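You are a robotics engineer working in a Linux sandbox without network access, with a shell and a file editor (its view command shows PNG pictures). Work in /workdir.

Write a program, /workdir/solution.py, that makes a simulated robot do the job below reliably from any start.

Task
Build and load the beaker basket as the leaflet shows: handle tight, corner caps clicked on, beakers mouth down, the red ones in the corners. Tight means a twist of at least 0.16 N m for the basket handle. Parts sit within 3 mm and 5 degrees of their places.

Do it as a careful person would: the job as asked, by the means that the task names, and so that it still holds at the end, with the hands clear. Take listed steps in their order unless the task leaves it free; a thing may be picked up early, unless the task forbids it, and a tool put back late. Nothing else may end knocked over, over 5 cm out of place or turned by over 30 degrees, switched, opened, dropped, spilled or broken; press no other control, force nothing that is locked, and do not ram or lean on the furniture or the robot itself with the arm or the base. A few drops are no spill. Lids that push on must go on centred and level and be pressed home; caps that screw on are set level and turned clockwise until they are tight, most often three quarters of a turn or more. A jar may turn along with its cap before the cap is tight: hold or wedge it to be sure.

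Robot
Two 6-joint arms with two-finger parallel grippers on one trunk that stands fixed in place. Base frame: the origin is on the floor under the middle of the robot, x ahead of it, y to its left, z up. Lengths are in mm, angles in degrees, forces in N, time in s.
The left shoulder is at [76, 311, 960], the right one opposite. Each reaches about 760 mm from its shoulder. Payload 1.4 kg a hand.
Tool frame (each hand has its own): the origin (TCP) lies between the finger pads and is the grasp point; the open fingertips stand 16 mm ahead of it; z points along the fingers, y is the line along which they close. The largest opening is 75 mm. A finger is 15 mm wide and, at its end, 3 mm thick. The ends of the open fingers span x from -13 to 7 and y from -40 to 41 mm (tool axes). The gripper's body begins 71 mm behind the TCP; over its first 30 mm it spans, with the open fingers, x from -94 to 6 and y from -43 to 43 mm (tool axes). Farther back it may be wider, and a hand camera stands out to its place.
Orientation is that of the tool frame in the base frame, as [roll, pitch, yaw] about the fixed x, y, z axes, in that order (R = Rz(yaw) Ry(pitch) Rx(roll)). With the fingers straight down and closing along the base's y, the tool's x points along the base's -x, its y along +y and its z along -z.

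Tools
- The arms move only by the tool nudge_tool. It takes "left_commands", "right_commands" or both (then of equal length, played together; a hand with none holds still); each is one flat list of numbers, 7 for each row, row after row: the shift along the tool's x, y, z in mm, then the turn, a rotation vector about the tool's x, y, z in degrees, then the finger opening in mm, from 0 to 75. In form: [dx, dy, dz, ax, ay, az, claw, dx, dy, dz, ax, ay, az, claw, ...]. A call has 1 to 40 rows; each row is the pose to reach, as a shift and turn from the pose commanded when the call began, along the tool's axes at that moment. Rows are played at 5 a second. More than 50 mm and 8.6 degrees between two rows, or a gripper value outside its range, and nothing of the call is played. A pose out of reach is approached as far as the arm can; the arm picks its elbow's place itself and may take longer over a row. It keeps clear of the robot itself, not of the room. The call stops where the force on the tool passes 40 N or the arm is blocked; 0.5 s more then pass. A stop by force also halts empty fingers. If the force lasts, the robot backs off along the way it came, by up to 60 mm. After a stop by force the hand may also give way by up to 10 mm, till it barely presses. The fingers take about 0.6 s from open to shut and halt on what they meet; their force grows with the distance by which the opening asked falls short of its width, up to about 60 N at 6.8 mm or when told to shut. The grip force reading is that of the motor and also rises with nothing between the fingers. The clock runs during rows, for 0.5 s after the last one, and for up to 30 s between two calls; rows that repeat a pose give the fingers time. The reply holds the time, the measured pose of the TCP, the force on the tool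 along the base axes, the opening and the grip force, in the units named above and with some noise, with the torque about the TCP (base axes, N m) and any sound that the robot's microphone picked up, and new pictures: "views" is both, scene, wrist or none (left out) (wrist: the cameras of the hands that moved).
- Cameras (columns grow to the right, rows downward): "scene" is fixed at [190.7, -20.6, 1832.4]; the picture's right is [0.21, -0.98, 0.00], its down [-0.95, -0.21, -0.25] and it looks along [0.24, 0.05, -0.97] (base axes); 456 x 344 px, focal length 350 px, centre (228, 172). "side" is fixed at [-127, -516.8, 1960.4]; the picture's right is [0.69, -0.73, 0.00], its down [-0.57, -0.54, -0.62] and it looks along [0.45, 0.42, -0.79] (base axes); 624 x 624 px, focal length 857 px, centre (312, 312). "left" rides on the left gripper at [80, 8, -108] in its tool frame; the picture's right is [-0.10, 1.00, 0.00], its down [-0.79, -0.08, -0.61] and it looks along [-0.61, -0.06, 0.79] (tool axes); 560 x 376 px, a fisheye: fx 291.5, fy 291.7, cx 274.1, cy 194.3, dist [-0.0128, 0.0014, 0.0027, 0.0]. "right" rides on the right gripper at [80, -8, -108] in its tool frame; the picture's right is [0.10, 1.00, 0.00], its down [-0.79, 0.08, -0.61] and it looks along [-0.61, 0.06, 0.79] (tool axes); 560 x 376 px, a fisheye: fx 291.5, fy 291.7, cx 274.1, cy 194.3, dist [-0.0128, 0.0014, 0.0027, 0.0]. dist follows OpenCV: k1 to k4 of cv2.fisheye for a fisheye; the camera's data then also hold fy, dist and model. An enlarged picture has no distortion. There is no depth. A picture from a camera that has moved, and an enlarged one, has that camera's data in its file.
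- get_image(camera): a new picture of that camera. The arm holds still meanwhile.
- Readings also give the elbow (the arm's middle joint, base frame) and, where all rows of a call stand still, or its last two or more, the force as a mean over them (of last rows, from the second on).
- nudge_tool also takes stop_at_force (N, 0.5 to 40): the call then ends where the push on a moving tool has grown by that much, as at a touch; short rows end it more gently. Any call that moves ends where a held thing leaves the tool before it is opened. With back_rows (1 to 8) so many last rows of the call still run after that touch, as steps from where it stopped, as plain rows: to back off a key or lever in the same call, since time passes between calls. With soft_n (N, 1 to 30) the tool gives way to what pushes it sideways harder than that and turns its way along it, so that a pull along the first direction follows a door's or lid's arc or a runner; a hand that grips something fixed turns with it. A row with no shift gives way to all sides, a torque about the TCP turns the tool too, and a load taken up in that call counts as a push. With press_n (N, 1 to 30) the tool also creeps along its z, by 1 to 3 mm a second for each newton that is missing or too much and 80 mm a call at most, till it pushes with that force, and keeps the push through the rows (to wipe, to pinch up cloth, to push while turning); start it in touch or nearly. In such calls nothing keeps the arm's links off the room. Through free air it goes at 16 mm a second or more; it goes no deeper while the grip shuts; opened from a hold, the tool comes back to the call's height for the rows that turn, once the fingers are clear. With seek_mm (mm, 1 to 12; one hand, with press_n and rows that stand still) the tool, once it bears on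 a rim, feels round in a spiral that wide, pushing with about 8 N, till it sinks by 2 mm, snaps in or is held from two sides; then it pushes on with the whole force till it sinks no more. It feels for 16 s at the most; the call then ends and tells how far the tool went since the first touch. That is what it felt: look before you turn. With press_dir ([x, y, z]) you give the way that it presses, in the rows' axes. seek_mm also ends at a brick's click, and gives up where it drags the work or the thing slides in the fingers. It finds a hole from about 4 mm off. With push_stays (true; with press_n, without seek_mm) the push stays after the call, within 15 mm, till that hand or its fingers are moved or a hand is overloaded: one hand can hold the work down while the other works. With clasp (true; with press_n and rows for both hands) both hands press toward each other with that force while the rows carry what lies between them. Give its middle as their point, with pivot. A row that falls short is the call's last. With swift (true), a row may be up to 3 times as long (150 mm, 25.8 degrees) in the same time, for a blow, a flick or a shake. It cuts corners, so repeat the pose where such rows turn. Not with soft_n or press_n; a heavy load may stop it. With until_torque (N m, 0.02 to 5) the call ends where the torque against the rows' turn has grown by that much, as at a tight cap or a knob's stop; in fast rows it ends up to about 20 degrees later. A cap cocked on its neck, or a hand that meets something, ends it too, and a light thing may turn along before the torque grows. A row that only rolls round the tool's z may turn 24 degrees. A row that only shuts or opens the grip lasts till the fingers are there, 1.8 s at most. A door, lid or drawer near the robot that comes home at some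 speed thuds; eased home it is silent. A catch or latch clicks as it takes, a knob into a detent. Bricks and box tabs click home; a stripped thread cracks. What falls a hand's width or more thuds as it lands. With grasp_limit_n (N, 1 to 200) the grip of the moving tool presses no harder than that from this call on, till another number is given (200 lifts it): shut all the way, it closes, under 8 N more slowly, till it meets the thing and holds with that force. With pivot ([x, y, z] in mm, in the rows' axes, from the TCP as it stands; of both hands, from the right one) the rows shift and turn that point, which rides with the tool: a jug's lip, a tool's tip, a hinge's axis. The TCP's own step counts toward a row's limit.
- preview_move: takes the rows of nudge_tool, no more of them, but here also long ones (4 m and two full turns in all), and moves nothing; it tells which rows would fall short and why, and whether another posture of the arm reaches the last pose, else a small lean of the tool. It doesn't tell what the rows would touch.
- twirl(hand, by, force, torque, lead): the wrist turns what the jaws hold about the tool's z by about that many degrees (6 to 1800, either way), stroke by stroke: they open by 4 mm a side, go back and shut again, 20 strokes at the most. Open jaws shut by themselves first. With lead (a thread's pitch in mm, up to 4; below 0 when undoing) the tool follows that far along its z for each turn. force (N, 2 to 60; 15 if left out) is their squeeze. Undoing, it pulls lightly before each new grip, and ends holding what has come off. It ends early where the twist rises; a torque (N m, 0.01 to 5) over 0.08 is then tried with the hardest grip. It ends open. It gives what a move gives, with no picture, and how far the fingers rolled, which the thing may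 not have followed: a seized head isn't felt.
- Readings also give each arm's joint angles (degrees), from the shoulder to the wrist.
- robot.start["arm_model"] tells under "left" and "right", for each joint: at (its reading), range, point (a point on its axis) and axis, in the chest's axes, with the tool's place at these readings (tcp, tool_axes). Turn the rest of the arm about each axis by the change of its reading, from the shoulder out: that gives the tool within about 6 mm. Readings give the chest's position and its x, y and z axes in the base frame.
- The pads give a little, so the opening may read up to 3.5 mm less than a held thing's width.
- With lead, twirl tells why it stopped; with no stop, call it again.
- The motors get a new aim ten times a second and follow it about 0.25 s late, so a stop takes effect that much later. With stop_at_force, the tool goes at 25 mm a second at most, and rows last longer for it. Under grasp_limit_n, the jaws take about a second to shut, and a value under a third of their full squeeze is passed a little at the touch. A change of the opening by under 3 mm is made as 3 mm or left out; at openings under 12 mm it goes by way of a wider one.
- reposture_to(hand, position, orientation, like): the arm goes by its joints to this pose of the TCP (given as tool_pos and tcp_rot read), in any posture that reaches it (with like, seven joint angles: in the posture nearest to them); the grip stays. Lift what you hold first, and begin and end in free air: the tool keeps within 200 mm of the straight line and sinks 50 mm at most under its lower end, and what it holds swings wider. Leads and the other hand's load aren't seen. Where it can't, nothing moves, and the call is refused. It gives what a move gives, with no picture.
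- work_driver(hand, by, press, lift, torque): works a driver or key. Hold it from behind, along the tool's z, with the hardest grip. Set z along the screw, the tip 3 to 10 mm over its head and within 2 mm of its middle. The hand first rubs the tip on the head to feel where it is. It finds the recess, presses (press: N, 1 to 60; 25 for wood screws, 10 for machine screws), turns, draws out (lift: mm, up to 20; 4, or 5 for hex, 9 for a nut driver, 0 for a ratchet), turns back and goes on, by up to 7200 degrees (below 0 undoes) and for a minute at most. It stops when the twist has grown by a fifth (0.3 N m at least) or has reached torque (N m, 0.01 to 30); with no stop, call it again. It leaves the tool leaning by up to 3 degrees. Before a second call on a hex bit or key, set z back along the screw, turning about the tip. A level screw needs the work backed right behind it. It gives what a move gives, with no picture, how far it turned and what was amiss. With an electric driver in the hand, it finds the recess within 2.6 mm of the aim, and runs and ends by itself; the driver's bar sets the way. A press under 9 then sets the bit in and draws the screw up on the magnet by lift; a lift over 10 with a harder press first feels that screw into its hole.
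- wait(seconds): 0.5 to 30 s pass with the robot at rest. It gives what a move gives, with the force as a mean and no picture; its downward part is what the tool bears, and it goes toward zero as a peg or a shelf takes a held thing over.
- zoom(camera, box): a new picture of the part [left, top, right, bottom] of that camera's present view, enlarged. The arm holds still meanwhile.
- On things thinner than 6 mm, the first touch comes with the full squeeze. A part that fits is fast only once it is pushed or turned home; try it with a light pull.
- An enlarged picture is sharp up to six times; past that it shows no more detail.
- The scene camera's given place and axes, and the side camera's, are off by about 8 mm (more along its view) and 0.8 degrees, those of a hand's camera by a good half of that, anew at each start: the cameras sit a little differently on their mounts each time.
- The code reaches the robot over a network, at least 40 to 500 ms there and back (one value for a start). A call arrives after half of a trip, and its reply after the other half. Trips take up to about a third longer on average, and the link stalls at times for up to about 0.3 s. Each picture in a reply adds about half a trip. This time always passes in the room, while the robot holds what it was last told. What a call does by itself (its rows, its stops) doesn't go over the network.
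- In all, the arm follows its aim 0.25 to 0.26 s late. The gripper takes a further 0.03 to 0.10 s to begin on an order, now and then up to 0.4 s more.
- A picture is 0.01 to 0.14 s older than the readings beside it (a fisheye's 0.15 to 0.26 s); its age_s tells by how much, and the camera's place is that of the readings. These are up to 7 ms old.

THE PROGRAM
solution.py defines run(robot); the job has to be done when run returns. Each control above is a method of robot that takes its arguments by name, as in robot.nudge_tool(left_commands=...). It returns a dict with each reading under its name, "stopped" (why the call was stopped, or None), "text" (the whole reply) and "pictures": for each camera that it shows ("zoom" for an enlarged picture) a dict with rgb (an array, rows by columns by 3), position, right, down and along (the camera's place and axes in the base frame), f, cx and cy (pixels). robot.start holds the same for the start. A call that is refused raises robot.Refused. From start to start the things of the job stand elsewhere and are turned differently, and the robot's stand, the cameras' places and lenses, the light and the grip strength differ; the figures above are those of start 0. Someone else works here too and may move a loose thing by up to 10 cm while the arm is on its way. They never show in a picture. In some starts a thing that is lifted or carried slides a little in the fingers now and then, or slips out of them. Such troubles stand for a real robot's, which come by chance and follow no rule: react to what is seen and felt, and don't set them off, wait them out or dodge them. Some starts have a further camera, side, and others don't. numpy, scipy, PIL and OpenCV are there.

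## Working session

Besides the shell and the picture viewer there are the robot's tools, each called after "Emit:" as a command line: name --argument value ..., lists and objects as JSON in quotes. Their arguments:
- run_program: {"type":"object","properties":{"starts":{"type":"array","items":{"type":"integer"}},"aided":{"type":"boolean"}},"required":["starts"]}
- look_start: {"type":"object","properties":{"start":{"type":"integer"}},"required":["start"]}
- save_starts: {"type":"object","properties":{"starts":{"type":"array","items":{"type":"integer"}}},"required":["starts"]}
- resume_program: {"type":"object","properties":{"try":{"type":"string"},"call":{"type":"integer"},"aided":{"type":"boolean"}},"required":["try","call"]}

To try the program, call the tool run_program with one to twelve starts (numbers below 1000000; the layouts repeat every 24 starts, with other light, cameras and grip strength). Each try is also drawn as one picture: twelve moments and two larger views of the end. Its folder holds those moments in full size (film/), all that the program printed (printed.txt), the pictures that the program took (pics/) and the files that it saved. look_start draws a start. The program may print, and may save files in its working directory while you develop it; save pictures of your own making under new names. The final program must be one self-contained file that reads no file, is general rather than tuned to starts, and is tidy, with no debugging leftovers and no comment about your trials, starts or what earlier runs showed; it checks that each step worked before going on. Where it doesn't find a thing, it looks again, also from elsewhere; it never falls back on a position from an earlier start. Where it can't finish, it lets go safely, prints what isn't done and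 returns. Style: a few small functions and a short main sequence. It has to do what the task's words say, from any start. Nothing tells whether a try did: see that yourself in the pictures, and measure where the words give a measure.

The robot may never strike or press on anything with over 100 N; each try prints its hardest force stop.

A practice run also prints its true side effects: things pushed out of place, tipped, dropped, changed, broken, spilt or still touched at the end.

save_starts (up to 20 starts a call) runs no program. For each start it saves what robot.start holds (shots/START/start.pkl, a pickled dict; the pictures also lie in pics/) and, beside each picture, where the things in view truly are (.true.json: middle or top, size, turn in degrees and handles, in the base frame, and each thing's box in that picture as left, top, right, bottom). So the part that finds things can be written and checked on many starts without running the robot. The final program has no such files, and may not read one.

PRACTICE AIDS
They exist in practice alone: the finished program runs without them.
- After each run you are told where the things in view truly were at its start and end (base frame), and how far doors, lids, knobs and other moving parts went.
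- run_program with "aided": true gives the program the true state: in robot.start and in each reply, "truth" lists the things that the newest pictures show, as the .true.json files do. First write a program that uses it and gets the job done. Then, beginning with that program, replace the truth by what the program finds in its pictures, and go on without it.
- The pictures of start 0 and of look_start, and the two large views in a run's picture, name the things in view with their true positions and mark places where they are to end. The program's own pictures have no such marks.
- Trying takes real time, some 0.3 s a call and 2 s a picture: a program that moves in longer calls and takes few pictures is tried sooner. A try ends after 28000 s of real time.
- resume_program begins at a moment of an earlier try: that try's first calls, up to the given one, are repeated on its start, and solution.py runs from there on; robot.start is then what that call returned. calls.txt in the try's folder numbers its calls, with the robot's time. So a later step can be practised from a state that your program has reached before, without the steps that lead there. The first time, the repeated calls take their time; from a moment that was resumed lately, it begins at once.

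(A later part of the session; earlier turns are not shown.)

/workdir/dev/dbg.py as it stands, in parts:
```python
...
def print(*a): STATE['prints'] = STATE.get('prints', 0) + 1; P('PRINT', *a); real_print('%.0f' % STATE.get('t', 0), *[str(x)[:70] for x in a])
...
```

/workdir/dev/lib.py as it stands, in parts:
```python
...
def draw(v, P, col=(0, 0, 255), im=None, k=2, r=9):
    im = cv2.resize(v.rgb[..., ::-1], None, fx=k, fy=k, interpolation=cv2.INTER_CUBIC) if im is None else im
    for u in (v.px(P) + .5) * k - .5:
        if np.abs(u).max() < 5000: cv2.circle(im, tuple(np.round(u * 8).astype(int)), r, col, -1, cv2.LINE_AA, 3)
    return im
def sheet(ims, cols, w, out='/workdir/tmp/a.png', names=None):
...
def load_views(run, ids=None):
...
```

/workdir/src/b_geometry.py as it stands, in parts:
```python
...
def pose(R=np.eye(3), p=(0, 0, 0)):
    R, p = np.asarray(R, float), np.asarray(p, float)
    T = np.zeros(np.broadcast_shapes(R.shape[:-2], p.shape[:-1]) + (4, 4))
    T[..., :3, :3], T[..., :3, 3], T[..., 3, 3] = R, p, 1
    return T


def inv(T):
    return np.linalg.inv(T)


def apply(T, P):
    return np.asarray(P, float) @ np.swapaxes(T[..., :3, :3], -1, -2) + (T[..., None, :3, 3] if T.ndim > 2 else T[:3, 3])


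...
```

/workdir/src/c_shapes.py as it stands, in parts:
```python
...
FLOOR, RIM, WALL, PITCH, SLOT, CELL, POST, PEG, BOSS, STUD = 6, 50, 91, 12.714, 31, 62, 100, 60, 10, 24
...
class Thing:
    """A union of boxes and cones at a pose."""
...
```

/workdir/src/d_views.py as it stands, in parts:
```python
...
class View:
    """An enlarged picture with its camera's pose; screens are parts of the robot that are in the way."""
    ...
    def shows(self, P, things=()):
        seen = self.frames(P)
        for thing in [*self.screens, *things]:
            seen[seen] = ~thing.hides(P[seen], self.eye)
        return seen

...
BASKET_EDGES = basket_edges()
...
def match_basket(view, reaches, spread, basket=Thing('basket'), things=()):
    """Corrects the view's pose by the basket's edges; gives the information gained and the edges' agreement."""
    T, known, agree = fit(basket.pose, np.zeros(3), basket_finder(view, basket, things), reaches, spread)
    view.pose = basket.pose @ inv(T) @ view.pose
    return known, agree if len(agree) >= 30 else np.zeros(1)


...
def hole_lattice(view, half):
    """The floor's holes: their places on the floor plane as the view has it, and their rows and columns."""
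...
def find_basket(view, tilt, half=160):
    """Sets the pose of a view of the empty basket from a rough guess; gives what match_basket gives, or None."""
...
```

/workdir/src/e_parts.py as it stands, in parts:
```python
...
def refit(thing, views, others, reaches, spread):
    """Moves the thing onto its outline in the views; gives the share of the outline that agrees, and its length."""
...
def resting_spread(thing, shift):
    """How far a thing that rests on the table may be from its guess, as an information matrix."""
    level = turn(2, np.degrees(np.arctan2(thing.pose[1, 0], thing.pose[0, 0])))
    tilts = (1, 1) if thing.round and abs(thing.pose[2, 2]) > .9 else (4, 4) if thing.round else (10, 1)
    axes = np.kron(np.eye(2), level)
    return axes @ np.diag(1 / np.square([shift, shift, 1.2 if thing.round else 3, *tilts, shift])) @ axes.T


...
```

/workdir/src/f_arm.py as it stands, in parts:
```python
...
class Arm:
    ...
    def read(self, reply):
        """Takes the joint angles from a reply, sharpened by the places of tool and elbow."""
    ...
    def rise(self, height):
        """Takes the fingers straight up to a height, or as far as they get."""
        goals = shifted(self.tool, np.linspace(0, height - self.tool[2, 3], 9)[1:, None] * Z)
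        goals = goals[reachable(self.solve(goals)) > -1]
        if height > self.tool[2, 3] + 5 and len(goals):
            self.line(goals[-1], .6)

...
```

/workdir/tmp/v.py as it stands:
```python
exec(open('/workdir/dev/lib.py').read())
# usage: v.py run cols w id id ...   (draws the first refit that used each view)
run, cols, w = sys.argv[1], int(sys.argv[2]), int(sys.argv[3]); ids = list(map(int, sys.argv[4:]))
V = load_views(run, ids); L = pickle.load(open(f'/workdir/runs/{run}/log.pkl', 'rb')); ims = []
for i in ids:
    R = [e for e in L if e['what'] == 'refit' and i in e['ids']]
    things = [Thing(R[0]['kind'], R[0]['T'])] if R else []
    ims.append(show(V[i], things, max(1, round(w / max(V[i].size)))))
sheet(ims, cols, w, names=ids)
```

View /workdir/tmp/a.png

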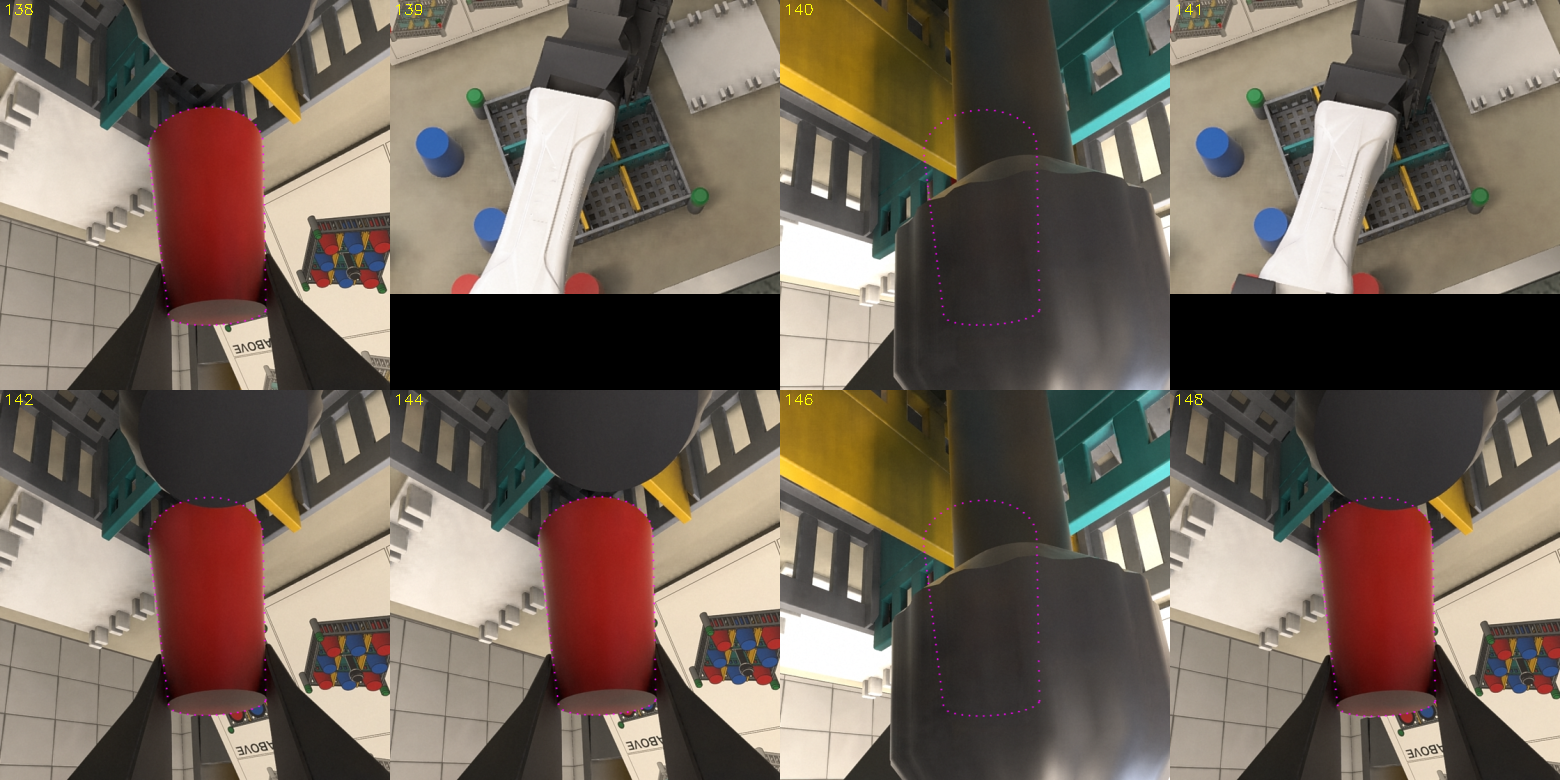

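```bash
cd /workdir; head -30 runs/021_start6/calls.txt | cut -c1-150; ls runs/021_start6/pics | head -30 | tr '\n' ' '; for s in 0 17 6 7 19 4 10 12 13 22; do grep -m1 "refit" runs/021_start$s/out.txt | cut -c1-60; done;  grep -vE "stops so far|learn" runs/021_start19/out.txt | awk '$1>1270 && $1<1560' | cut -c1-260 | grep -v "align\|line"
```

```text
1 1.6 s reposture_to
2 3.5 s reposture_to
3 3.9 s zoom
4 4.8 s zoom
5 5.4 s zoom
6 6.5 s zoom
7 7.6 s zoom
8 8.9 s zoom
9 10.1 s zoom
10 11.2 s zoom
11 12.2 s zoom
12 13.4 s zoom
13 14.5 s zoom
14 15.7 s zoom
15 23.0 s nudge_tool
16 23.4 s zoom
17 29.1 s nudge_tool
18 29.4 s zoom
19 34.1 s nudge_tool
20 34.5 s zoom
21 38.5 s nudge_tool
22 38.9 s zoom
23 44.5 s nudge_tool
24 44.9 s zoom
25 50.7 s nudge_tool
26 51.2 s zoom
27 55.5 s nudge_tool
28 55.9 s zoom
29 60.5 s nudge_tool
30 60.9 s zoom
000_left.json 000_left.png 000_right.json 000_right.png 000_scene.json 000_scene.png 000_side.json 000_side.png 003_zoom.json 003_zoom.png 004_zoom.json 004_zoom.png 005_zoom.json 005_zoom.png 007_zoom.json 007_zoom.png 008_zoom.json 008_zoom.png 009_zoom.json 009_zoom.png 010_zoom.json 010_zoom.png 011_zoom.json 011_zoom.png 013_zoom.json 013_zoom.png 014_zoom.json 014_zoom.png 015_zoom.json 015_zoom.png  130.9   refit yellow [6, 7, 8] 0.80 176 at [  66.97 -176.61
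 140.4   refit green [6, 7, 8] 0.83 103 at [155.79 -10.96   
 161.8   refit green [4, 5] 0.72 34 at [161.53 -24.86   9.17
 144.0   refit yellow [6, 7, 8] 0.73 262 at [  65.41 -186.9 
 150.5   refit yellow [6, 7, 8] 0.77 261 at [  64.97 -188.02
 141.7   refit yellow [6, 7, 8] 0.72 245 at [  50.19 -174.79
 144.5   refit green [6, 7, 8] 0.85 78 at [ 156.26 -108.09  
 140.5   refit yellow [6, 7, 8] 0.83 327 at [  71.02 -166.28
 128.2   refit green [6, 7, 8] 0.77 132 at [166.37 -91.36   
 140.1   refit yellow [6, 7, 8] 0.81 253 at [  39.38 -175.56
1279.9   refit blue [264, 265, 266] 0.52 52 at [56.65 -1.19 45.41] moved [ 0.37 -0.23  0.18  0.    0.02 -0.  ]
1279.9   refit blue [264, 265, 266] 0.55 51 at [56.42 -1.54 45.68] moved [ 0.16 -0.58  0.45 -0.49  2.2   0.01]
1283.6   grip (50.0,) 49.7 0.0
1285.9   refit blue [267, 268, 269] 0.41 75 at [58.29  0.21 45.57] moved [ 1.64  1.4   0.16 -0.12  0.04 -0.01]
1285.9   TRUE juice beaker [57.  1. 42.] yaw 12.0 tilt 180
1285.9   OFF blue [1.73 0.85 3.57] tilt 0.5
1285.9 CHECKPOINT 740 10
1285.9 PLAN blue [56.56 -0.65  6.  ]  right from [58.29  0.21 45.57] tilt 25 cost 6.5 at [ 0.  0. 58.] rooms [4.89 2.9 ] open 48.0 q [27. 53. 64. 35. 89. -6.] [ 26.  53.  65.  35.  85. -16.]
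1292.0   refit blue [270, 271, 272] 0.36 81 at [56.42 -1.2  45.01] moved [-1.87 -1.41 -0.56 -0.08 -0.16 -0.06]
1292.0 PRINT Setback: the blue beaker is not where it was
1324.9 seek False [273, 274, 275, 276, 277, 278] [('red', 38, 283, 37), ('red', -80, 152, 37), ('red', 139, 290, 36), ('blu', 54, 172, 37), ('blu', 147, 185, 36), ('blu', -35, 234, 36), ('blu', 61, -2, 37)]
1324.9 CHECKPOINT 757 10
1324.9 PLAN blue [56.56 -0.65  6.  ]  right from [60.85 -1.62 36.5 ] tilt 25 cost 7.6 at [ 0.  0. 58.] rooms [2.9  2.91] open 48.0 q [ 26.  55.  64.  35.  85. -16.] [ 26.  53.  65.  35.  85. -16.]
1337.5   refit blue [279, 280, 281] 0.40 58 at [58.26  1.03 36.55] moved [-2.59  2.65  0.05 -0.03 -0.06 -0.07]
1337.5 PRINT Setback: the blue beaker is not where it was
1368.7 seek False [282, 283, 284, 285, 286, 287] [('red', 38, 283, 37), ('red', 139, 290, 36), ('red', -80, 152, 37), ('blu', 147, 185, 36), ('blu', 54, 172, 37), ('blu', -35, 234, 37), ('blu', 61, -1, 36)]
1368.7 CHECKPOINT 775 10
1368.7 PLAN blue [56.56 -0.65  6.  ]  right from [60.94 -1.18 36.06] tilt 25 cost 7.6 at [ 0.  0. 58.] rooms [2.97 2.91] open 48.0 q [ 26.  55.  64.  35.  85. -16.] [ 26.  53.  65.  35.  85. -16.]
1381.7   refit blue [288, 289, 290] 0.37 62 at [62.23  5.6  36.94] moved [ 1.31  6.77  0.89  0.08  0.13 -0.22]
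1381.7 PRINT Setback: the blue beaker is not where it was
1416.5 seek False [291, 292, 293, 294, 295, 296] [('red', 38, 283, 37), ('red', 139, 291, 36), ('red', -80, 152, 37), ('blu', 147, 185, 36), ('blu', 54, 172, 37), ('blu', -35, 234, 37), ('blu', 61, -1, 36)]
1416.5 CHECKPOINT 793 10
1416.5 PLAN blue [56.56 -0.65  6.  ]  right from [60.86 -1.35 36.21] tilt 25 cost 7.6 at [ 0.  0. 58.] rooms [2.92 2.91] open 48.0 q [ 26.  55.  64.  35.  85. -16.] [ 26.  53.  65.  35.  85. -16.]
1429.3   refit blue [297, 298, 299] 0.39 59 at [57.98  1.26 36.25] moved [-2.89  2.6   0.04 -0.04 -0.07  0.14]
1429.3 PRINT Setback: the blue beaker is not where it was
1462.1 seek False [300, 301, 302, 303, 304, 305] [('red', 38, 283, 37), ('red', 139, 290, 37), ('red', -80, 152, 37), ('blu', 54, 172, 37), ('blu', 147, 185, 36), ('blu', -35, 234, 37), ('blu', 61, -1, 36)]
1462.1 CHECKPOINT 811 10
1462.1 PLAN blue [56.56 -0.65  6.  ]  right from [60.9  -1.5  36.11] tilt 25 cost 7.8 at [ 0.  0. 58.] rooms [2.75 2.9 ] open 48.0 q [ 26.  55.  64.  35.  85. -16.] [ 26.  53.  65.  35.  85. -16.]
1474.7   refit blue [306, 307, 308] 0.36 58 at [58.09  1.22 36.14] moved [-2.8   2.72  0.02 -0.04 -0.07 -0.11]
1474.7 PRINT Setback: the blue beaker is not where it was
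1506.7 seek False [309, 310, 311, 312, 313, 314] [('red', 38, 283, 37), ('red', -80, 152, 37), ('red', 139, 290, 37), ('blu', 147, 185, 37), ('blu', 54, 172, 37), ('blu', -35, 234, 37), ('blu', 61, -2, 36)]
1506.7 CHECKPOINT 829 10
1506.7 PLAN blue [56.56 -0.65  6.  ]  right from [60.97 -1.6  36.3 ] tilt 25 cost 7.7 at [ 0.  0. 58.] rooms [2.79 2.91] open 48.0 q [ 26.  55.  64.  35.  85. -16.] [ 26.  53.  65.  35.  85. -16.]
1519.8   refit blue [315, 316, 317] 0.40 62 at [61.96  5.69 37.23] moved [ 1.01  7.29  0.92 -0.    0.07 -0.15]
1546.0   grip (0, 18) 37.2 15.4
1550.7   refit blue [318, 319, 320] 0.40 137 at [ 56.     0.05 104.03] moved [0.03 0.59 1.07 0.   0.02 0.  ]
1550.7   refit blue [318, 319, 320] 0.80 138 at [ 50.43  -3.91 107.35] moved [-5.54 -3.27  4.46 -0.9   0.19 -0.31]
1556.8   refit blue [321, 322, 323] 0.74 137 at [ 56.4   -0.39 102.84] moved [-0.09  0.09 -0.05  0.01 -0.01  0.  ]
1556.8   refit blue [321, 322, 323] 0.73 139 at [ 56.18  -0.63 102.96] moved [-0.3  -0.15  0.07  0.63 -0.53 -0.04]
```

```bash
cd /workdir; grep -vE "stops so far" runs/021_start19/out.txt | awk '$1>1235 && $1<1293' | cut -c1-200 | grep -v "line";  python3 tmp/v.py 021_start19 3 520 261 262 263 267 268 269 279 280 281
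```

```text
1246.7   align 4 calls [  5.98  -0.92 -17.83] -> [ 0.27 -0.13 -0.41 -1.09  0.61 -0.06]
1248.8   align 0 calls [ 1.04  0.6  -1.5 ] -> [ 1.04  0.6  -1.5  -0.17  0.2  -0.08]
1251.5   grip (0, 18) 38.5 14.6
1261.2   refit blue [258, 259, 260] 0.69 121 at [ 53.13  -3.92 103.04] moved [ 1.2   0.82 -0.62  0.04 -0.09  0.  ]
1261.2   refit blue [258, 259, 260] 0.72 123 at [ 53.88  -3.63 102.74] moved [ 1.94  1.12 -0.96  0.24  1.09  0.01]
1267.2   align 2 calls [3.93 3.69 0.95] -> [ 1.22  0.38 -0.18 -0.28 -0.43 -0.1 ]
1267.2   refit blue [261, 262, 263] 0.74 119 at [ 55.75  -0.83 104.07] moved [ 0.14  0.37 -0.11  0.    0.03  0.  ]
1267.2   refit blue [261, 262, 263] 0.79 120 at [ 56.32  -0.46 103.85] moved [ 0.7   0.75 -0.34  0.7   1.84  0.16]
1279.9   align 4 calls [ 1.32  1.48 -2.05] -> [ 0.39 -0.06 -0.73 -0.59 -0.17 -0.17]
1279.9   refit blue [264, 265, 266] 0.52 52 at [56.65 -1.19 45.41] moved [ 0.37 -0.23  0.18  0.    0.02 -0.  ]
1279.9   refit blue [264, 265, 266] 0.55 51 at [56.42 -1.54 45.68] moved [ 0.16 -0.58  0.45 -0.49  2.2   0.01]
1283.6   grip (50.0,) 49.7 0.0
1285.9   refit blue [267, 268, 269] 0.41 75 at [58.29  0.21 45.57] moved [ 1.64  1.4   0.16 -0.12  0.04 -0.01]
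1285.9   TRUE juice beaker [57.  1. 42.] yaw 12.0 tilt 180
1285.9   OFF blue [1.73 0.85 3.57] tilt 0.5
1285.9 CHECKPOINT 740 10
1285.9 PLAN blue [56.56 -0.65  6.  ]  right from [58.29  0.21 45.57] tilt 25 cost 6.5 at [ 0.  0. 58.] rooms [4.89 2.9 ] open 48.0 q [27. 53. 64. 35. 89. -6.] [ 26.  53.  65.  35.  85. -16.]
1292.0   refit blue [270, 271, 272] 0.36 81 at [56.42 -1.2  45.01] moved [-1.87 -1.41 -0.56 -0.08 -0.16 -0.06]
1292.0 PRINT Setback: the blue beaker is not where it was
```

View /workdir/tmp/a.png

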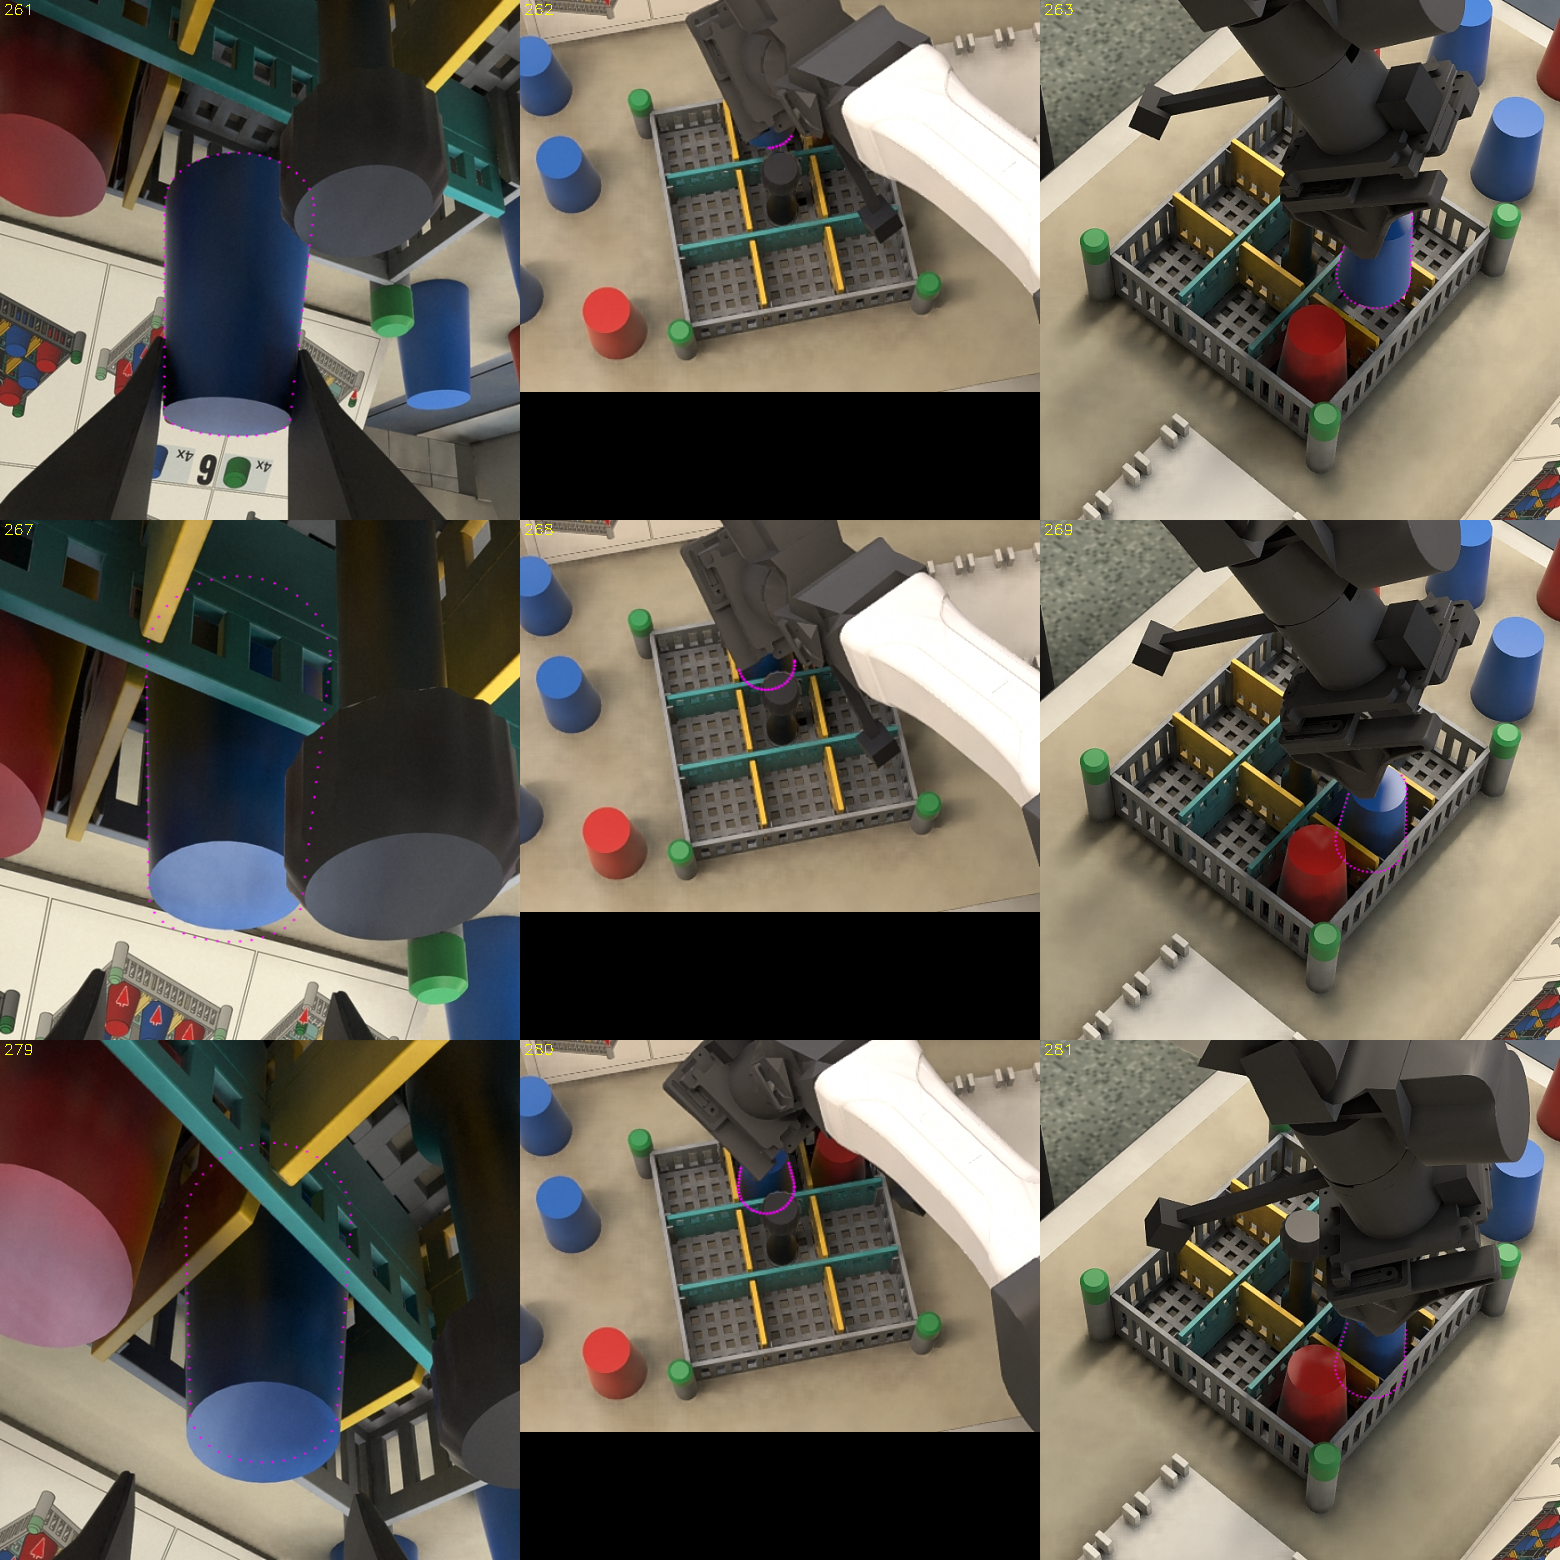

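```bash
cd /workdir; cat > tmp/s6.py <<'E'
exec(open('/workdir/dev/lib.py').read())
from PIL import Image
ims=[]
for n in (5,7,8,9):
    f=f'/workdir/runs/021_start6/pics/{n:03d}_zoom'
    d=json.load(open(f+'.json')); d['rgb']=np.array(Image.open(f+'.png').convert('RGB'))
    if 'f' not in d: print(d.keys())
    v=View(d); v.pose=pose(p=-np.r_[480,0,745])@v.told
    sp,ce=hole_lattice(v,300); print(n,v.f,len(sp), np.ptp(ce,axis=0) if len(sp) else '')
    r=find_basket(v,1,300); print(r and (r[1].mean(),len(r[1])))
    k,a=match_basket(v,(3,2,1.5,1),[20,20,20,1,1,1]); print(a.mean(),len(a),v.pose[:3,3]-v.told[:3,3])
    P=BASKET_EDGES[:,:3]
    ims.append(draw(v,P[v.shows(P,[Thing('basket')])],r=6))
sheet(ims,2,780)
E
python3 tmp/s6.py;  grep -vE "stops so far|learn" runs/021_start7/out.txt | awk '$1>1360 && $1<1660' | cut -c1-260 | grep -v "align\|line"
```

```text
5 1221.2 44 [10. 12.]
None
0.3969760975824568 912 [-495.64  -49.31 -732.71]
7 1883.5 37 [13.  9.]
None
0.38962997321635595 911 [-494.69  -46.38 -736.59]
8 2073.3 41 [11. 17.]
None
0.37965392186465047 866 [-493.9   -44.36 -738.92]
9 1682.1 32 [ 8. 15.]
None
0.3953237415712937 912 [-495.3   -48.15 -734.39]
1362.2   refit blue [297, 298, 299] 0.74 133 at [  4.58 -68.18 100.88] moved [ 0.03  0.18 -0.24  0.02 -0.02 -0.  ]
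1362.2   refit blue [297, 298, 299] 0.77 135 at [  4.87 -66.7   99.94] moved [ 0.31  1.62 -1.25 -2.25  0.22  0.24]
1368.2   refit blue [300, 301, 302] 0.65 52 at [  6.28 -66.89  43.81] moved [ 0.34 -0.13  0.13 -0.    0.    0.  ]
1368.2   refit blue [300, 301, 302] 0.66 49 at [  7.75 -64.47  42.64] moved [ 1.79  2.27 -1.09 -0.84  0.71  0.12]
1371.2   grip (48.2,) 48.6 0.0
1373.4   refit blue [303, 304, 305] 0.69 88 at [  6.2  -66.9   43.76] moved [-0.08 -0.01 -0.06 -0.1  -0.12  0.14]
1373.4   TRUE juice beaker [  6. -66.  42.] yaw 28.0 tilt 180
1373.4   SITS blue [0.86 0.4  1.76] tilt 0.3
1373.4 CHECKPOINT 854 13
1373.4 PLAN blue [ 6.29 56.69  6.  ]  left from [-135.12  274.41   37.13] tilt 20 cost 4.4 at [ 0.  0. 58.] rooms [12.88  3.37] open 60.0 q [ -3.  13. 133.  16.  89.  -2.] [ 24.  47.  76.  39.  85. -14.]
1386.4   refit blue [306, 307, 308] 0.04 132 at [-135.45  274.86   37.09] moved [-0.33  0.44 -0.04 -0.01 -0.   -0.01]
1386.4 PRINT Setback: the blue beaker is not where it was
1419.4 seek False [309, 310, 311, 312, 313, 314] [('red', 151, 266, 37), ('red', -108, 176, 36), ('blu', 150, 178, 36)]
1419.4 seek True  [('red', 151, 266, 37), ('red', -108, 176, 37), ('blu', 150, 178, 36), ('blu', -113, 386, 21)]
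1419.4 CHECKPOINT 875 13
1419.4 PLAN blue [ 6.29 56.69  6.  ]  left from [149.75 177.91  35.66] tilt 40 cost 5.5 at [ 0.  0. 58.] rooms [12.5   3.92] open 60.0 q [ 8. 55. 70. 17. 89. -1.] [ 21.  35. 106.   3.  78. -13.]
1429.6   refit blue [315, 316, 317] 0.87 142 at [148.4  176.91  35.56] moved [-1.36 -1.   -0.08 -0.78  0.46  0.  ]
1438.6   grip (0, 18) 38.2 15.6
1444.7   refit blue [318, 319, 320] 0.66 126 at [  5.42  57.56 105.8 ] moved [ 0.05 -0.06  0.42 -0.06 -0.07 -0.  ]
1444.7   refit blue [318, 319, 320] 0.69 124 at [  5.09  57.86 105.86] moved [-0.3   0.24  0.47 -0.96 -1.31 -0.01]
1448.1   refit blue [321, 322, 323] 0.64 125 at [  6.67  55.8  106.88] moved [ 0.06 -0.01 -0.02 -0.05 -0.06 -0.  ]
1448.1   refit blue [321, 322, 323] 0.66 124 at [  6.44  56.18 106.87] moved [-0.17  0.36 -0.04 -1.04 -0.8   0.01]
1459.6   refit blue [324, 325, 326] 0.67 43 at [ 5.86 56.42 44.04] moved [ 0.11  0.04  0.36 -0.02 -0.01  0.  ]
1459.6   refit blue [324, 325, 326] 0.69 42 at [ 6.16 56.26 43.78] moved [ 0.41 -0.12  0.11 -1.5  -0.45 -0.  ]
1462.7   grip (49.6,) 49.1 0.0
1464.9   refit blue [327, 328, 329] 0.66 60 at [ 6.24 57.03 43.19] moved [ 0.38  0.6  -0.85 -0.05  0.09  0.05]
1464.9   TRUE juice beaker [ 6. 57. 42.] yaw 65.0 tilt 180
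1464.9   SITS blue [-0.06  0.33  1.19] tilt 0.2
1464.9 CHECKPOINT 907 14
1464.9 PLAN red [-56.66 -66.83   6.  ]  left from [-108.44  175.87   36.62] tilt 20 cost 3.7 at [ 0.  0. 58.] rooms [12.96  4.71] open 60.0 q [ 14.  19. 124.  19.  92.   5.] [40. 50. 72. 41. 87. -8.]
1470.3   refit red [330, 331, 332] 0.93 128 at [-108.73  175.4    37.11] moved [-0.28 -0.46  0.5  -0.57  0.18  0.06]
1481.6   grip (0, 18) 38.4 15.3
1488.7   BASKET [ 5.82 -5.31 -0.44] share 0.62 0.62 26
1488.7   refit red [333, 334, 335] 0.82 111 at [-61.21 -63.17 102.04] moved [ 0.33 -0.03 -0.35  0.03  0.02  0.  ]
1488.7   refit red [333, 334, 335] 0.86 112 at [-60.59 -64.2  101.14] moved [ 0.92 -1.02 -1.31  1.86  1.06 -0.09]
1492.9   BASKET [ 5.82 -5.31 -0.44] share 0.62 0.62 26
1492.9   refit red [336, 337, 338] 0.80 113 at [-56.24 -67.51 103.69] moved [ 0.09 -0.26 -0.18  0.01  0.   -0.  ]
1492.9   refit red [336, 337, 338] 0.86 113 at [-55.41 -68.84 102.79] moved [ 0.89 -1.55 -1.16  2.43  1.28 -0.2 ]
1505.3   BASKET [ 5.82 -5.31 -0.44] share 0.59 0.59 26
1505.3   refit red [339, 340, 341] 0.63 47 at [-56.36 -66.97  45.79] moved [-0.15 -0.2   0.04  0.   -0.01 -0.  ]
1505.3   refit red [339, 340, 341] 0.63 51 at [-56.03 -67.15  45.59] moved [ 0.18 -0.38 -0.17  0.99 -0.44  0.01]
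1509.2   grip (49.9,) 49.5 0.1
1511.4   BASKET [ 5.82 -5.31 -0.44] share 0.60 0.60 26
1511.4   refit red [342, 343, 344] 0.57 67 at [-55.   -65.66  45.48] moved [ 1.36  1.3  -0.31  0.07 -0.18 -0.14]
1511.4   TRUE juice beaker [-56. -67.  42.] yaw 29.0 tilt 180
1511.4   OFF red [1.66 1.16 3.48] tilt 0.7
1511.4 CHECKPOINT 940 14
1511.4 PLAN red [-56.66 -66.83   6.  ]  right from [-55.   -65.66  45.48] tilt 10 cost 4.7 at [ 0.  0. 58.] rooms [4.97 4.84] open 48.0 q [ 37.  51.  67.  52.  89. -14.] [ 37.  50.  69.  51.  89. -14.]
1529.0   BASKET [ 5.82 -5.31 -0.44] share 0.63 0.63 26
1529.0   refit red [345, 346, 347] 0.53 118 at [-54.98 -66.15  45.31] moved [ 0.03 -0.49 -0.18  0.15 -0.13 -0.04]
1541.0   grip (0, 18) 36.7 15.8
1545.4   refit red [348, 349, 350] 0.78 143 at [-57.15 -67.33  99.55] moved [-0.61  0.05 -1.06  0.06  0.02 -0.  ]
1545.4   refit red [348, 349, 350] 0.82 143 at [-56.52 -66.52  98.08] moved [-0.01  0.85 -2.53 -0.27  0.8   0.04]
1557.8   BASKET [ 5.82 -5.31 -0.44] share 0.65 0.65 26
1557.8   refit red [351, 352, 353] 0.79 146 at [-57.37 -67.11 100.7 ] moved [ 0.08  0.16 -0.55  0.04  0.02  0.  ]
1557.8   refit red [351, 352, 353] 0.81 145 at [-56.63 -66.29  99.38] moved [ 0.79  0.96 -1.89 -0.5   0.96 -0.03]
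1564.8   BASKET [ 5.82 -5.31 -0.44] share 0.61 0.61 26
1564.8   refit red [354, 355, 356] 0.56 81 at [-56.18 -66.34  44.75] moved [ 0.16 -0.07 -0.08  0.01 -0.    0.  ]
1564.8   refit red [354, 355, 356] 0.52 78 at [-54.73 -63.93  44.19] moved [ 1.63  2.38 -0.43  3.77 -2.37  0.2 ]
1568.8   grip (48.2,) 47.8 0.0
1571.0   BASKET [ 5.82 -5.31 -0.44] share 0.63 0.63 26
1571.0   refit red [357, 358, 359] 0.55 105 at [-56.69 -65.84  44.61] moved [-0.51  0.5  -0.15 -0.05 -0.39 -0.02]
1571.0   TRUE juice beaker [-57. -66.  42.] yaw 28.0 tilt 180
1571.0   SITS red [-0.03  0.99  2.61] tilt 0.1
1571.0 CHECKPOINT 975 15
1571.0 PLAN blue [-56.18  -4.83   6.  ]  left from [-112.68  385.89   21.21] tilt 70 cost 8.2 at [ 0.  0. 58.] rooms [13.32  2.83] open 60.0 q [-34.  57.  77.  65.  77.  40.] [ 24.  37. 135. -56.  56. -13.]
1585.5   refit blue [360, 361, 362] 0.39 223 at [-112.56  385.2    21.31] moved [ 0.14 -0.69  0.1   0.04  0.01  1.05]
1585.5 PRINT Setback: the blue beaker is not where it was
1619.1 seek False [363, 364, 365, 366, 367, 368] [('red', 151, 266, 37)]
1619.1 seek True  [('red', 151, 266, 37), ('blu', -115, 364, 36)]
1619.1 CHECKPOINT 996 15
1619.1 PRINT Setback: no way to bring a blue beaker to its place
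1645.2 seek False [369, 370, 371, 372, 373, 374] [('red', 151, 267, 37)]
1645.2 seek True  [('red', 151, 266, 37), ('blu', -116, 365, 36)]
1645.2 CHECKPOINT 1008 15
1645.2 PRINT Setback: no way to bring a blue beaker to its place
```

View /workdir/tmp/a.png

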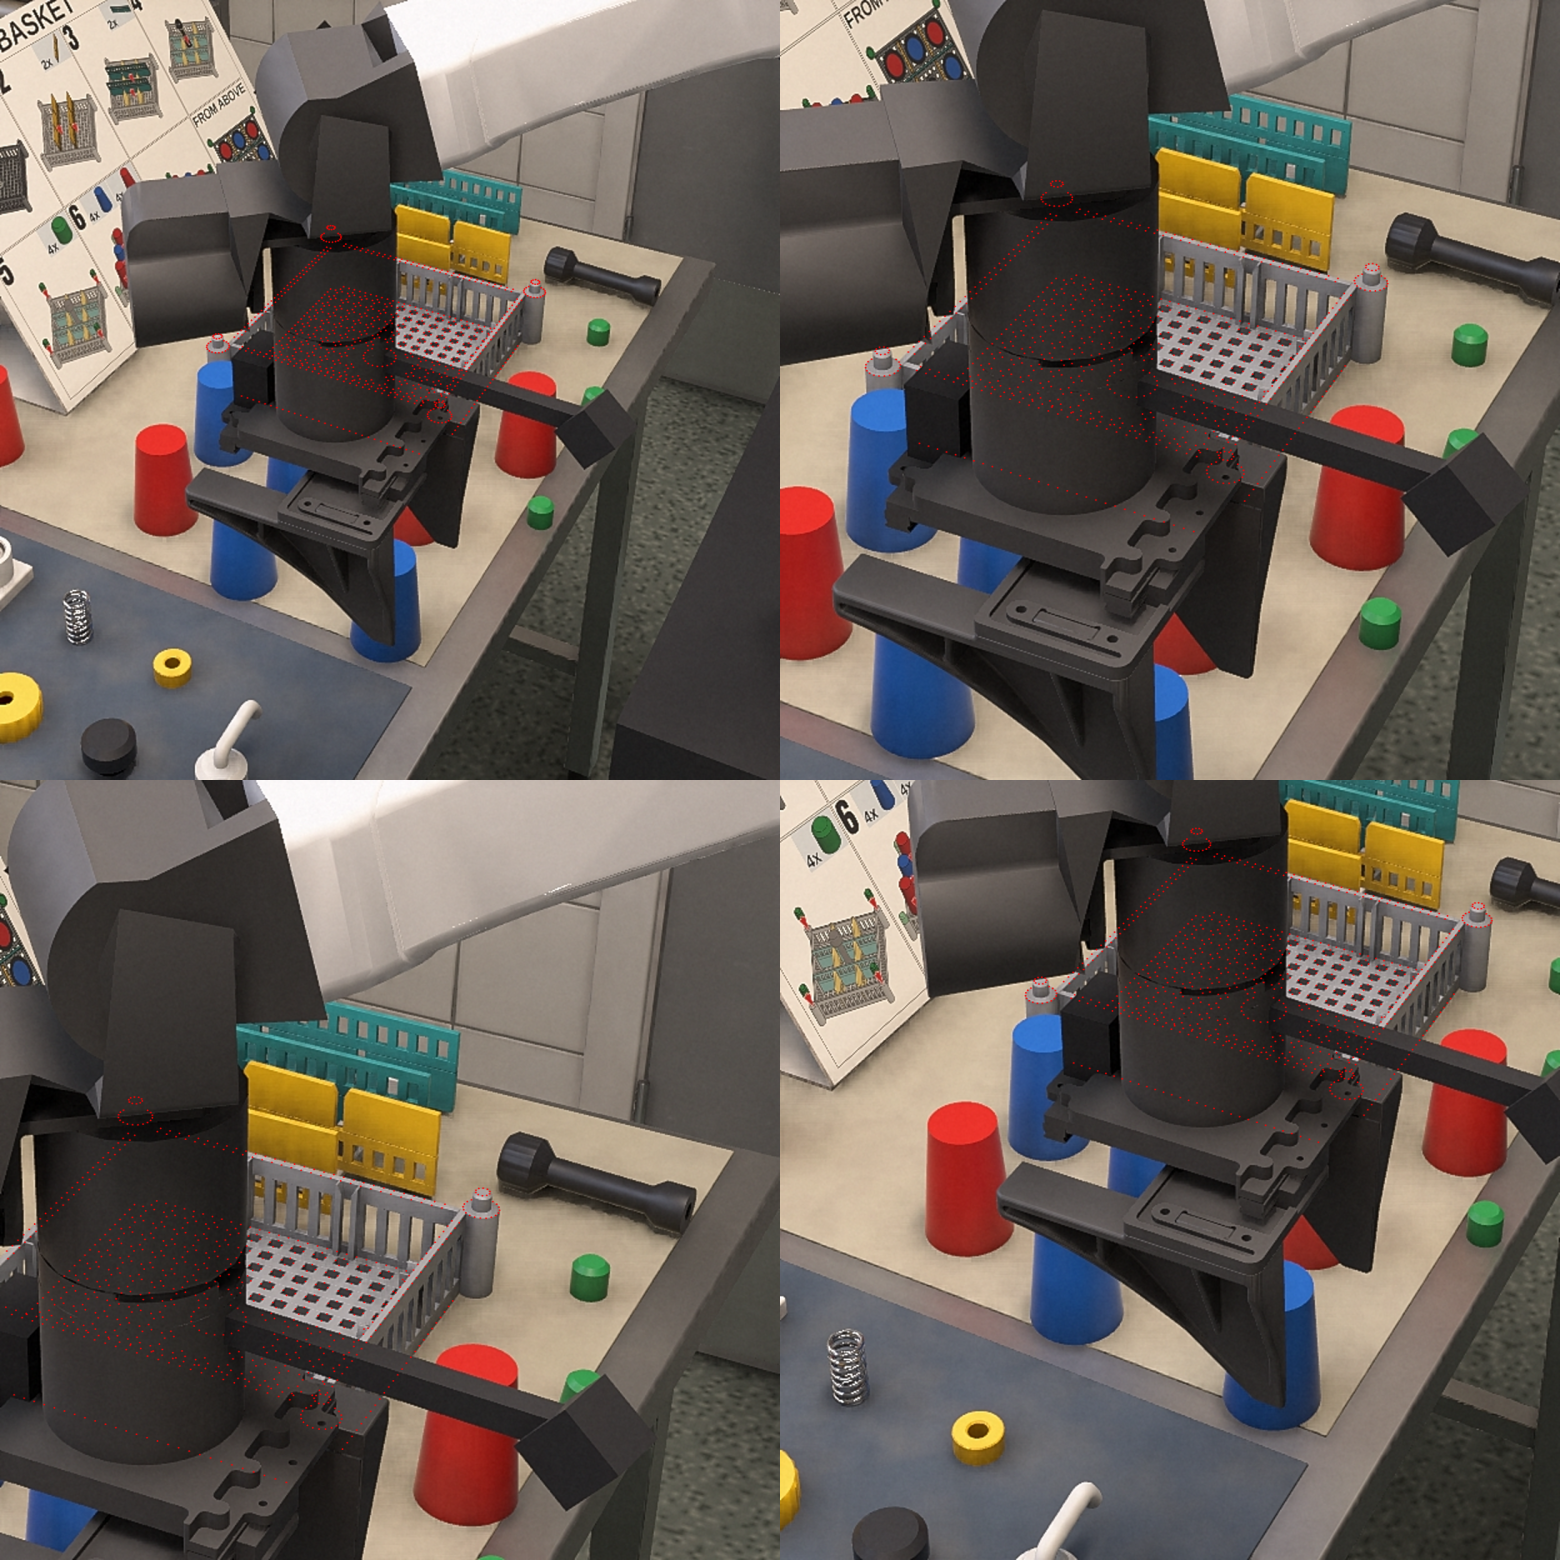

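```bash
cd /workdir
cat dev/ed.py; cat > tmp/r1.py <<'E'
exec(open('/workdir/dev/lib.py').read())
# replay the fits after release of beakers in the basket, starting from the floor
for run in sys.argv[1:]:
    L = pickle.load(open(f'/workdir/runs/{run}/log.pkl', 'rb'))
    R = [e for e in L if e['what']=='refit' and e['kind'] in ('red','blue') and e['reaches']==(6,3,2,1.5) and np.abs(e['T'][:2,3]).max()<90]
    V = load_views(run,[i for e in R for i in e['ids']])
    for e in R:
        O=[Thing(*o) for o in e['others']]; B=O[0]
        th=Thing(e['kind'],e['T0'].copy()); th.pose[2,3]=FLOOR
        s=refit(th,[V[i] for i in e['ids']],O,(6,3,2,1.5),resting_spread(th,4))
        c=apply(inv(B.pose),th.centre); c0=apply(inv(B.pose),apply(e['T'],Z*36))
        print(run[4:],e['kind'],e['ids'][0],'%.2f -> %.2f %d'%(e['share'],*s), c0-np.r_[(c[:2]/62).round()*62,42], c-np.r_[(c[:2]/62).round()*62,42])
E
python3 tmp/r1.py 021_start19 021_start7 021_start10
```

```text
def sub(p, *pairs):
    p = '/workdir/' + (p if '/' in p else 'src/' + p); s = open(p).read()
    for a, b in pairs:
        assert a in s, (p, a)
        s = s.replace(a, b)
    open(p, 'w').write(s)
def cut(p, a, b, new):
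    p = '/workdir/' + (p if '/' in p else 'src/' + p); s = open(p).read(); i = s.index(a); j = s.index(b, i) if b else len(s)
    open(p, 'w').write(s[:i] + new + s[j:])
start19 red 252 0.58 -> 0.67 67 [-1.52  0.51  1.47] [-0.12  1.91 -0.03]
start19 blue 267 0.41 -> 0.47 73 [1.74 0.84 3.57] [ 2.16  0.84 -0.05]
start19 blue 327 0.53 -> 0.49 77 [ 0.82 -0.51  2.27] [2.36 1.24 0.36]
start19 red 342 0.52 -> 0.64 60 [ 0.03 -0.87  1.61] [-0.3  -1.12  0.04]
start19 blue 357 0.58 -> 0.70 68 [ 0.88 -1.71  3.7 ] [ 0.89 -1.28  0.35]
start19 blue 372 0.63 -> 0.67 69 [ 0.34 -0.54  1.24] [0.97 0.27 0.24]
start19 blue 387 0.52 -> 0.61 89 [-0.58  0.79  3.69] [0.47 0.22 0.76]
start19 red 402 0.72 -> 0.72 75 [0.08 1.54 1.02] [0.3  1.1  0.64]
start19 blue 417 0.59 -> 0.65 73 [ 0.46 -0.46  3.96] [-0.32  0.79  0.36]
start19 red 432 0.73 -> 0.74 83 [-0.5   0.8   0.97] [-0.23  0.52  0.51]
start7 red 240 0.59 -> 0.55 49 [-0.7  -0.65  1.61] [ 0.07 -1.45  0.8 ]
start7 blue 258 0.54 -> 0.65 59 [-1.1   0.31  4.08] [-0.24  0.12  0.44]
start7 red 273 0.53 -> 0.70 67 [-0.82  0.69  3.16] [0.28 0.16 0.33]
start7 blue 288 0.57 -> 0.75 64 [-0.05  3.    1.86] [ 1.3   0.23 -0.35]
start7 blue 303 0.69 -> 0.69 85 [0.86 0.41 1.76] [1.66 1.81 0.32]
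start7 blue 327 0.66 -> 0.74 59 [-0.06  0.33  1.19] [0.2  0.25 0.29]
start7 red 342 0.57 -> 0.67 66 [1.65 1.18 3.48] [ 2.01 -0.12  0.2 ]
start7 red 357 0.55 -> 0.62 102 [-0.04  0.99  2.61] [ 0.37  1.72 -0.05]
start10 red 210 0.72 -> 0.74 72 [-0.54 -1.06  0.91] [-0.18 -0.86  0.47]
start10 blue 231 0.23 -> 0.28 80 [ 7.79 -9.8  23.01] [ 7.14 -7.47 -0.07]
start10 blue 255 0.42 -> 0.47 60 [ 2.37 -0.3  -0.2 ] [ 1.85 -0.36  0.17]
start10 blue 270 0.58 -> 0.49 76 [-0.44  0.23  3.33] [ 2.68 -1.48  0.99]
start10 red 288 0.73 -> 0.74 76 [-0.48  0.37  0.87] [-0.23  0.17  0.46]
start10 blue 303 0.76 -> 0.73 75 [0.62 0.   1.65] [ 1.24 -0.49  0.82]
start10 blue 318 0.66 -> 0.75 76 [-2.35 -0.17  2.6 ] [-0.59 -1.54  0.65]
start10 blue 333 0.58 -> 0.70 74 [ 0.74 -0.16  3.28] [0.02 0.79 0.69]
start10 red 348 0.63 -> 0.71 80 [ 2.06 -1.12  3.54] [0.71 0.1  0.47]
start10 red 366 0.67 -> 0.75 78 [ 2.11 -2.22  3.47] [ 0.96 -1.15  0.56]
start10 red 381 0.65 -> 0.68 78 [ 1.62 -0.44  2.37] [ 1.22 -0.06  0.14]
start10 blue 396 0.67 -> 0.76 74 [ 1.31 -0.9   2.73] [0.34 0.38 0.51]
start10 red 411 0.64 -> 0.74 76 [ 0.97 -2.42  3.33] [-0.68 -0.72  0.41]
start10 red 426 0.73 -> 0.82 83 [ 1.65 -0.65  3.04] [0.84 0.26 0.54]
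start10 red 447 0.56 -> 0.62 77 [0.38 0.58 3.82] [-0.39  0.69  0.17]
```

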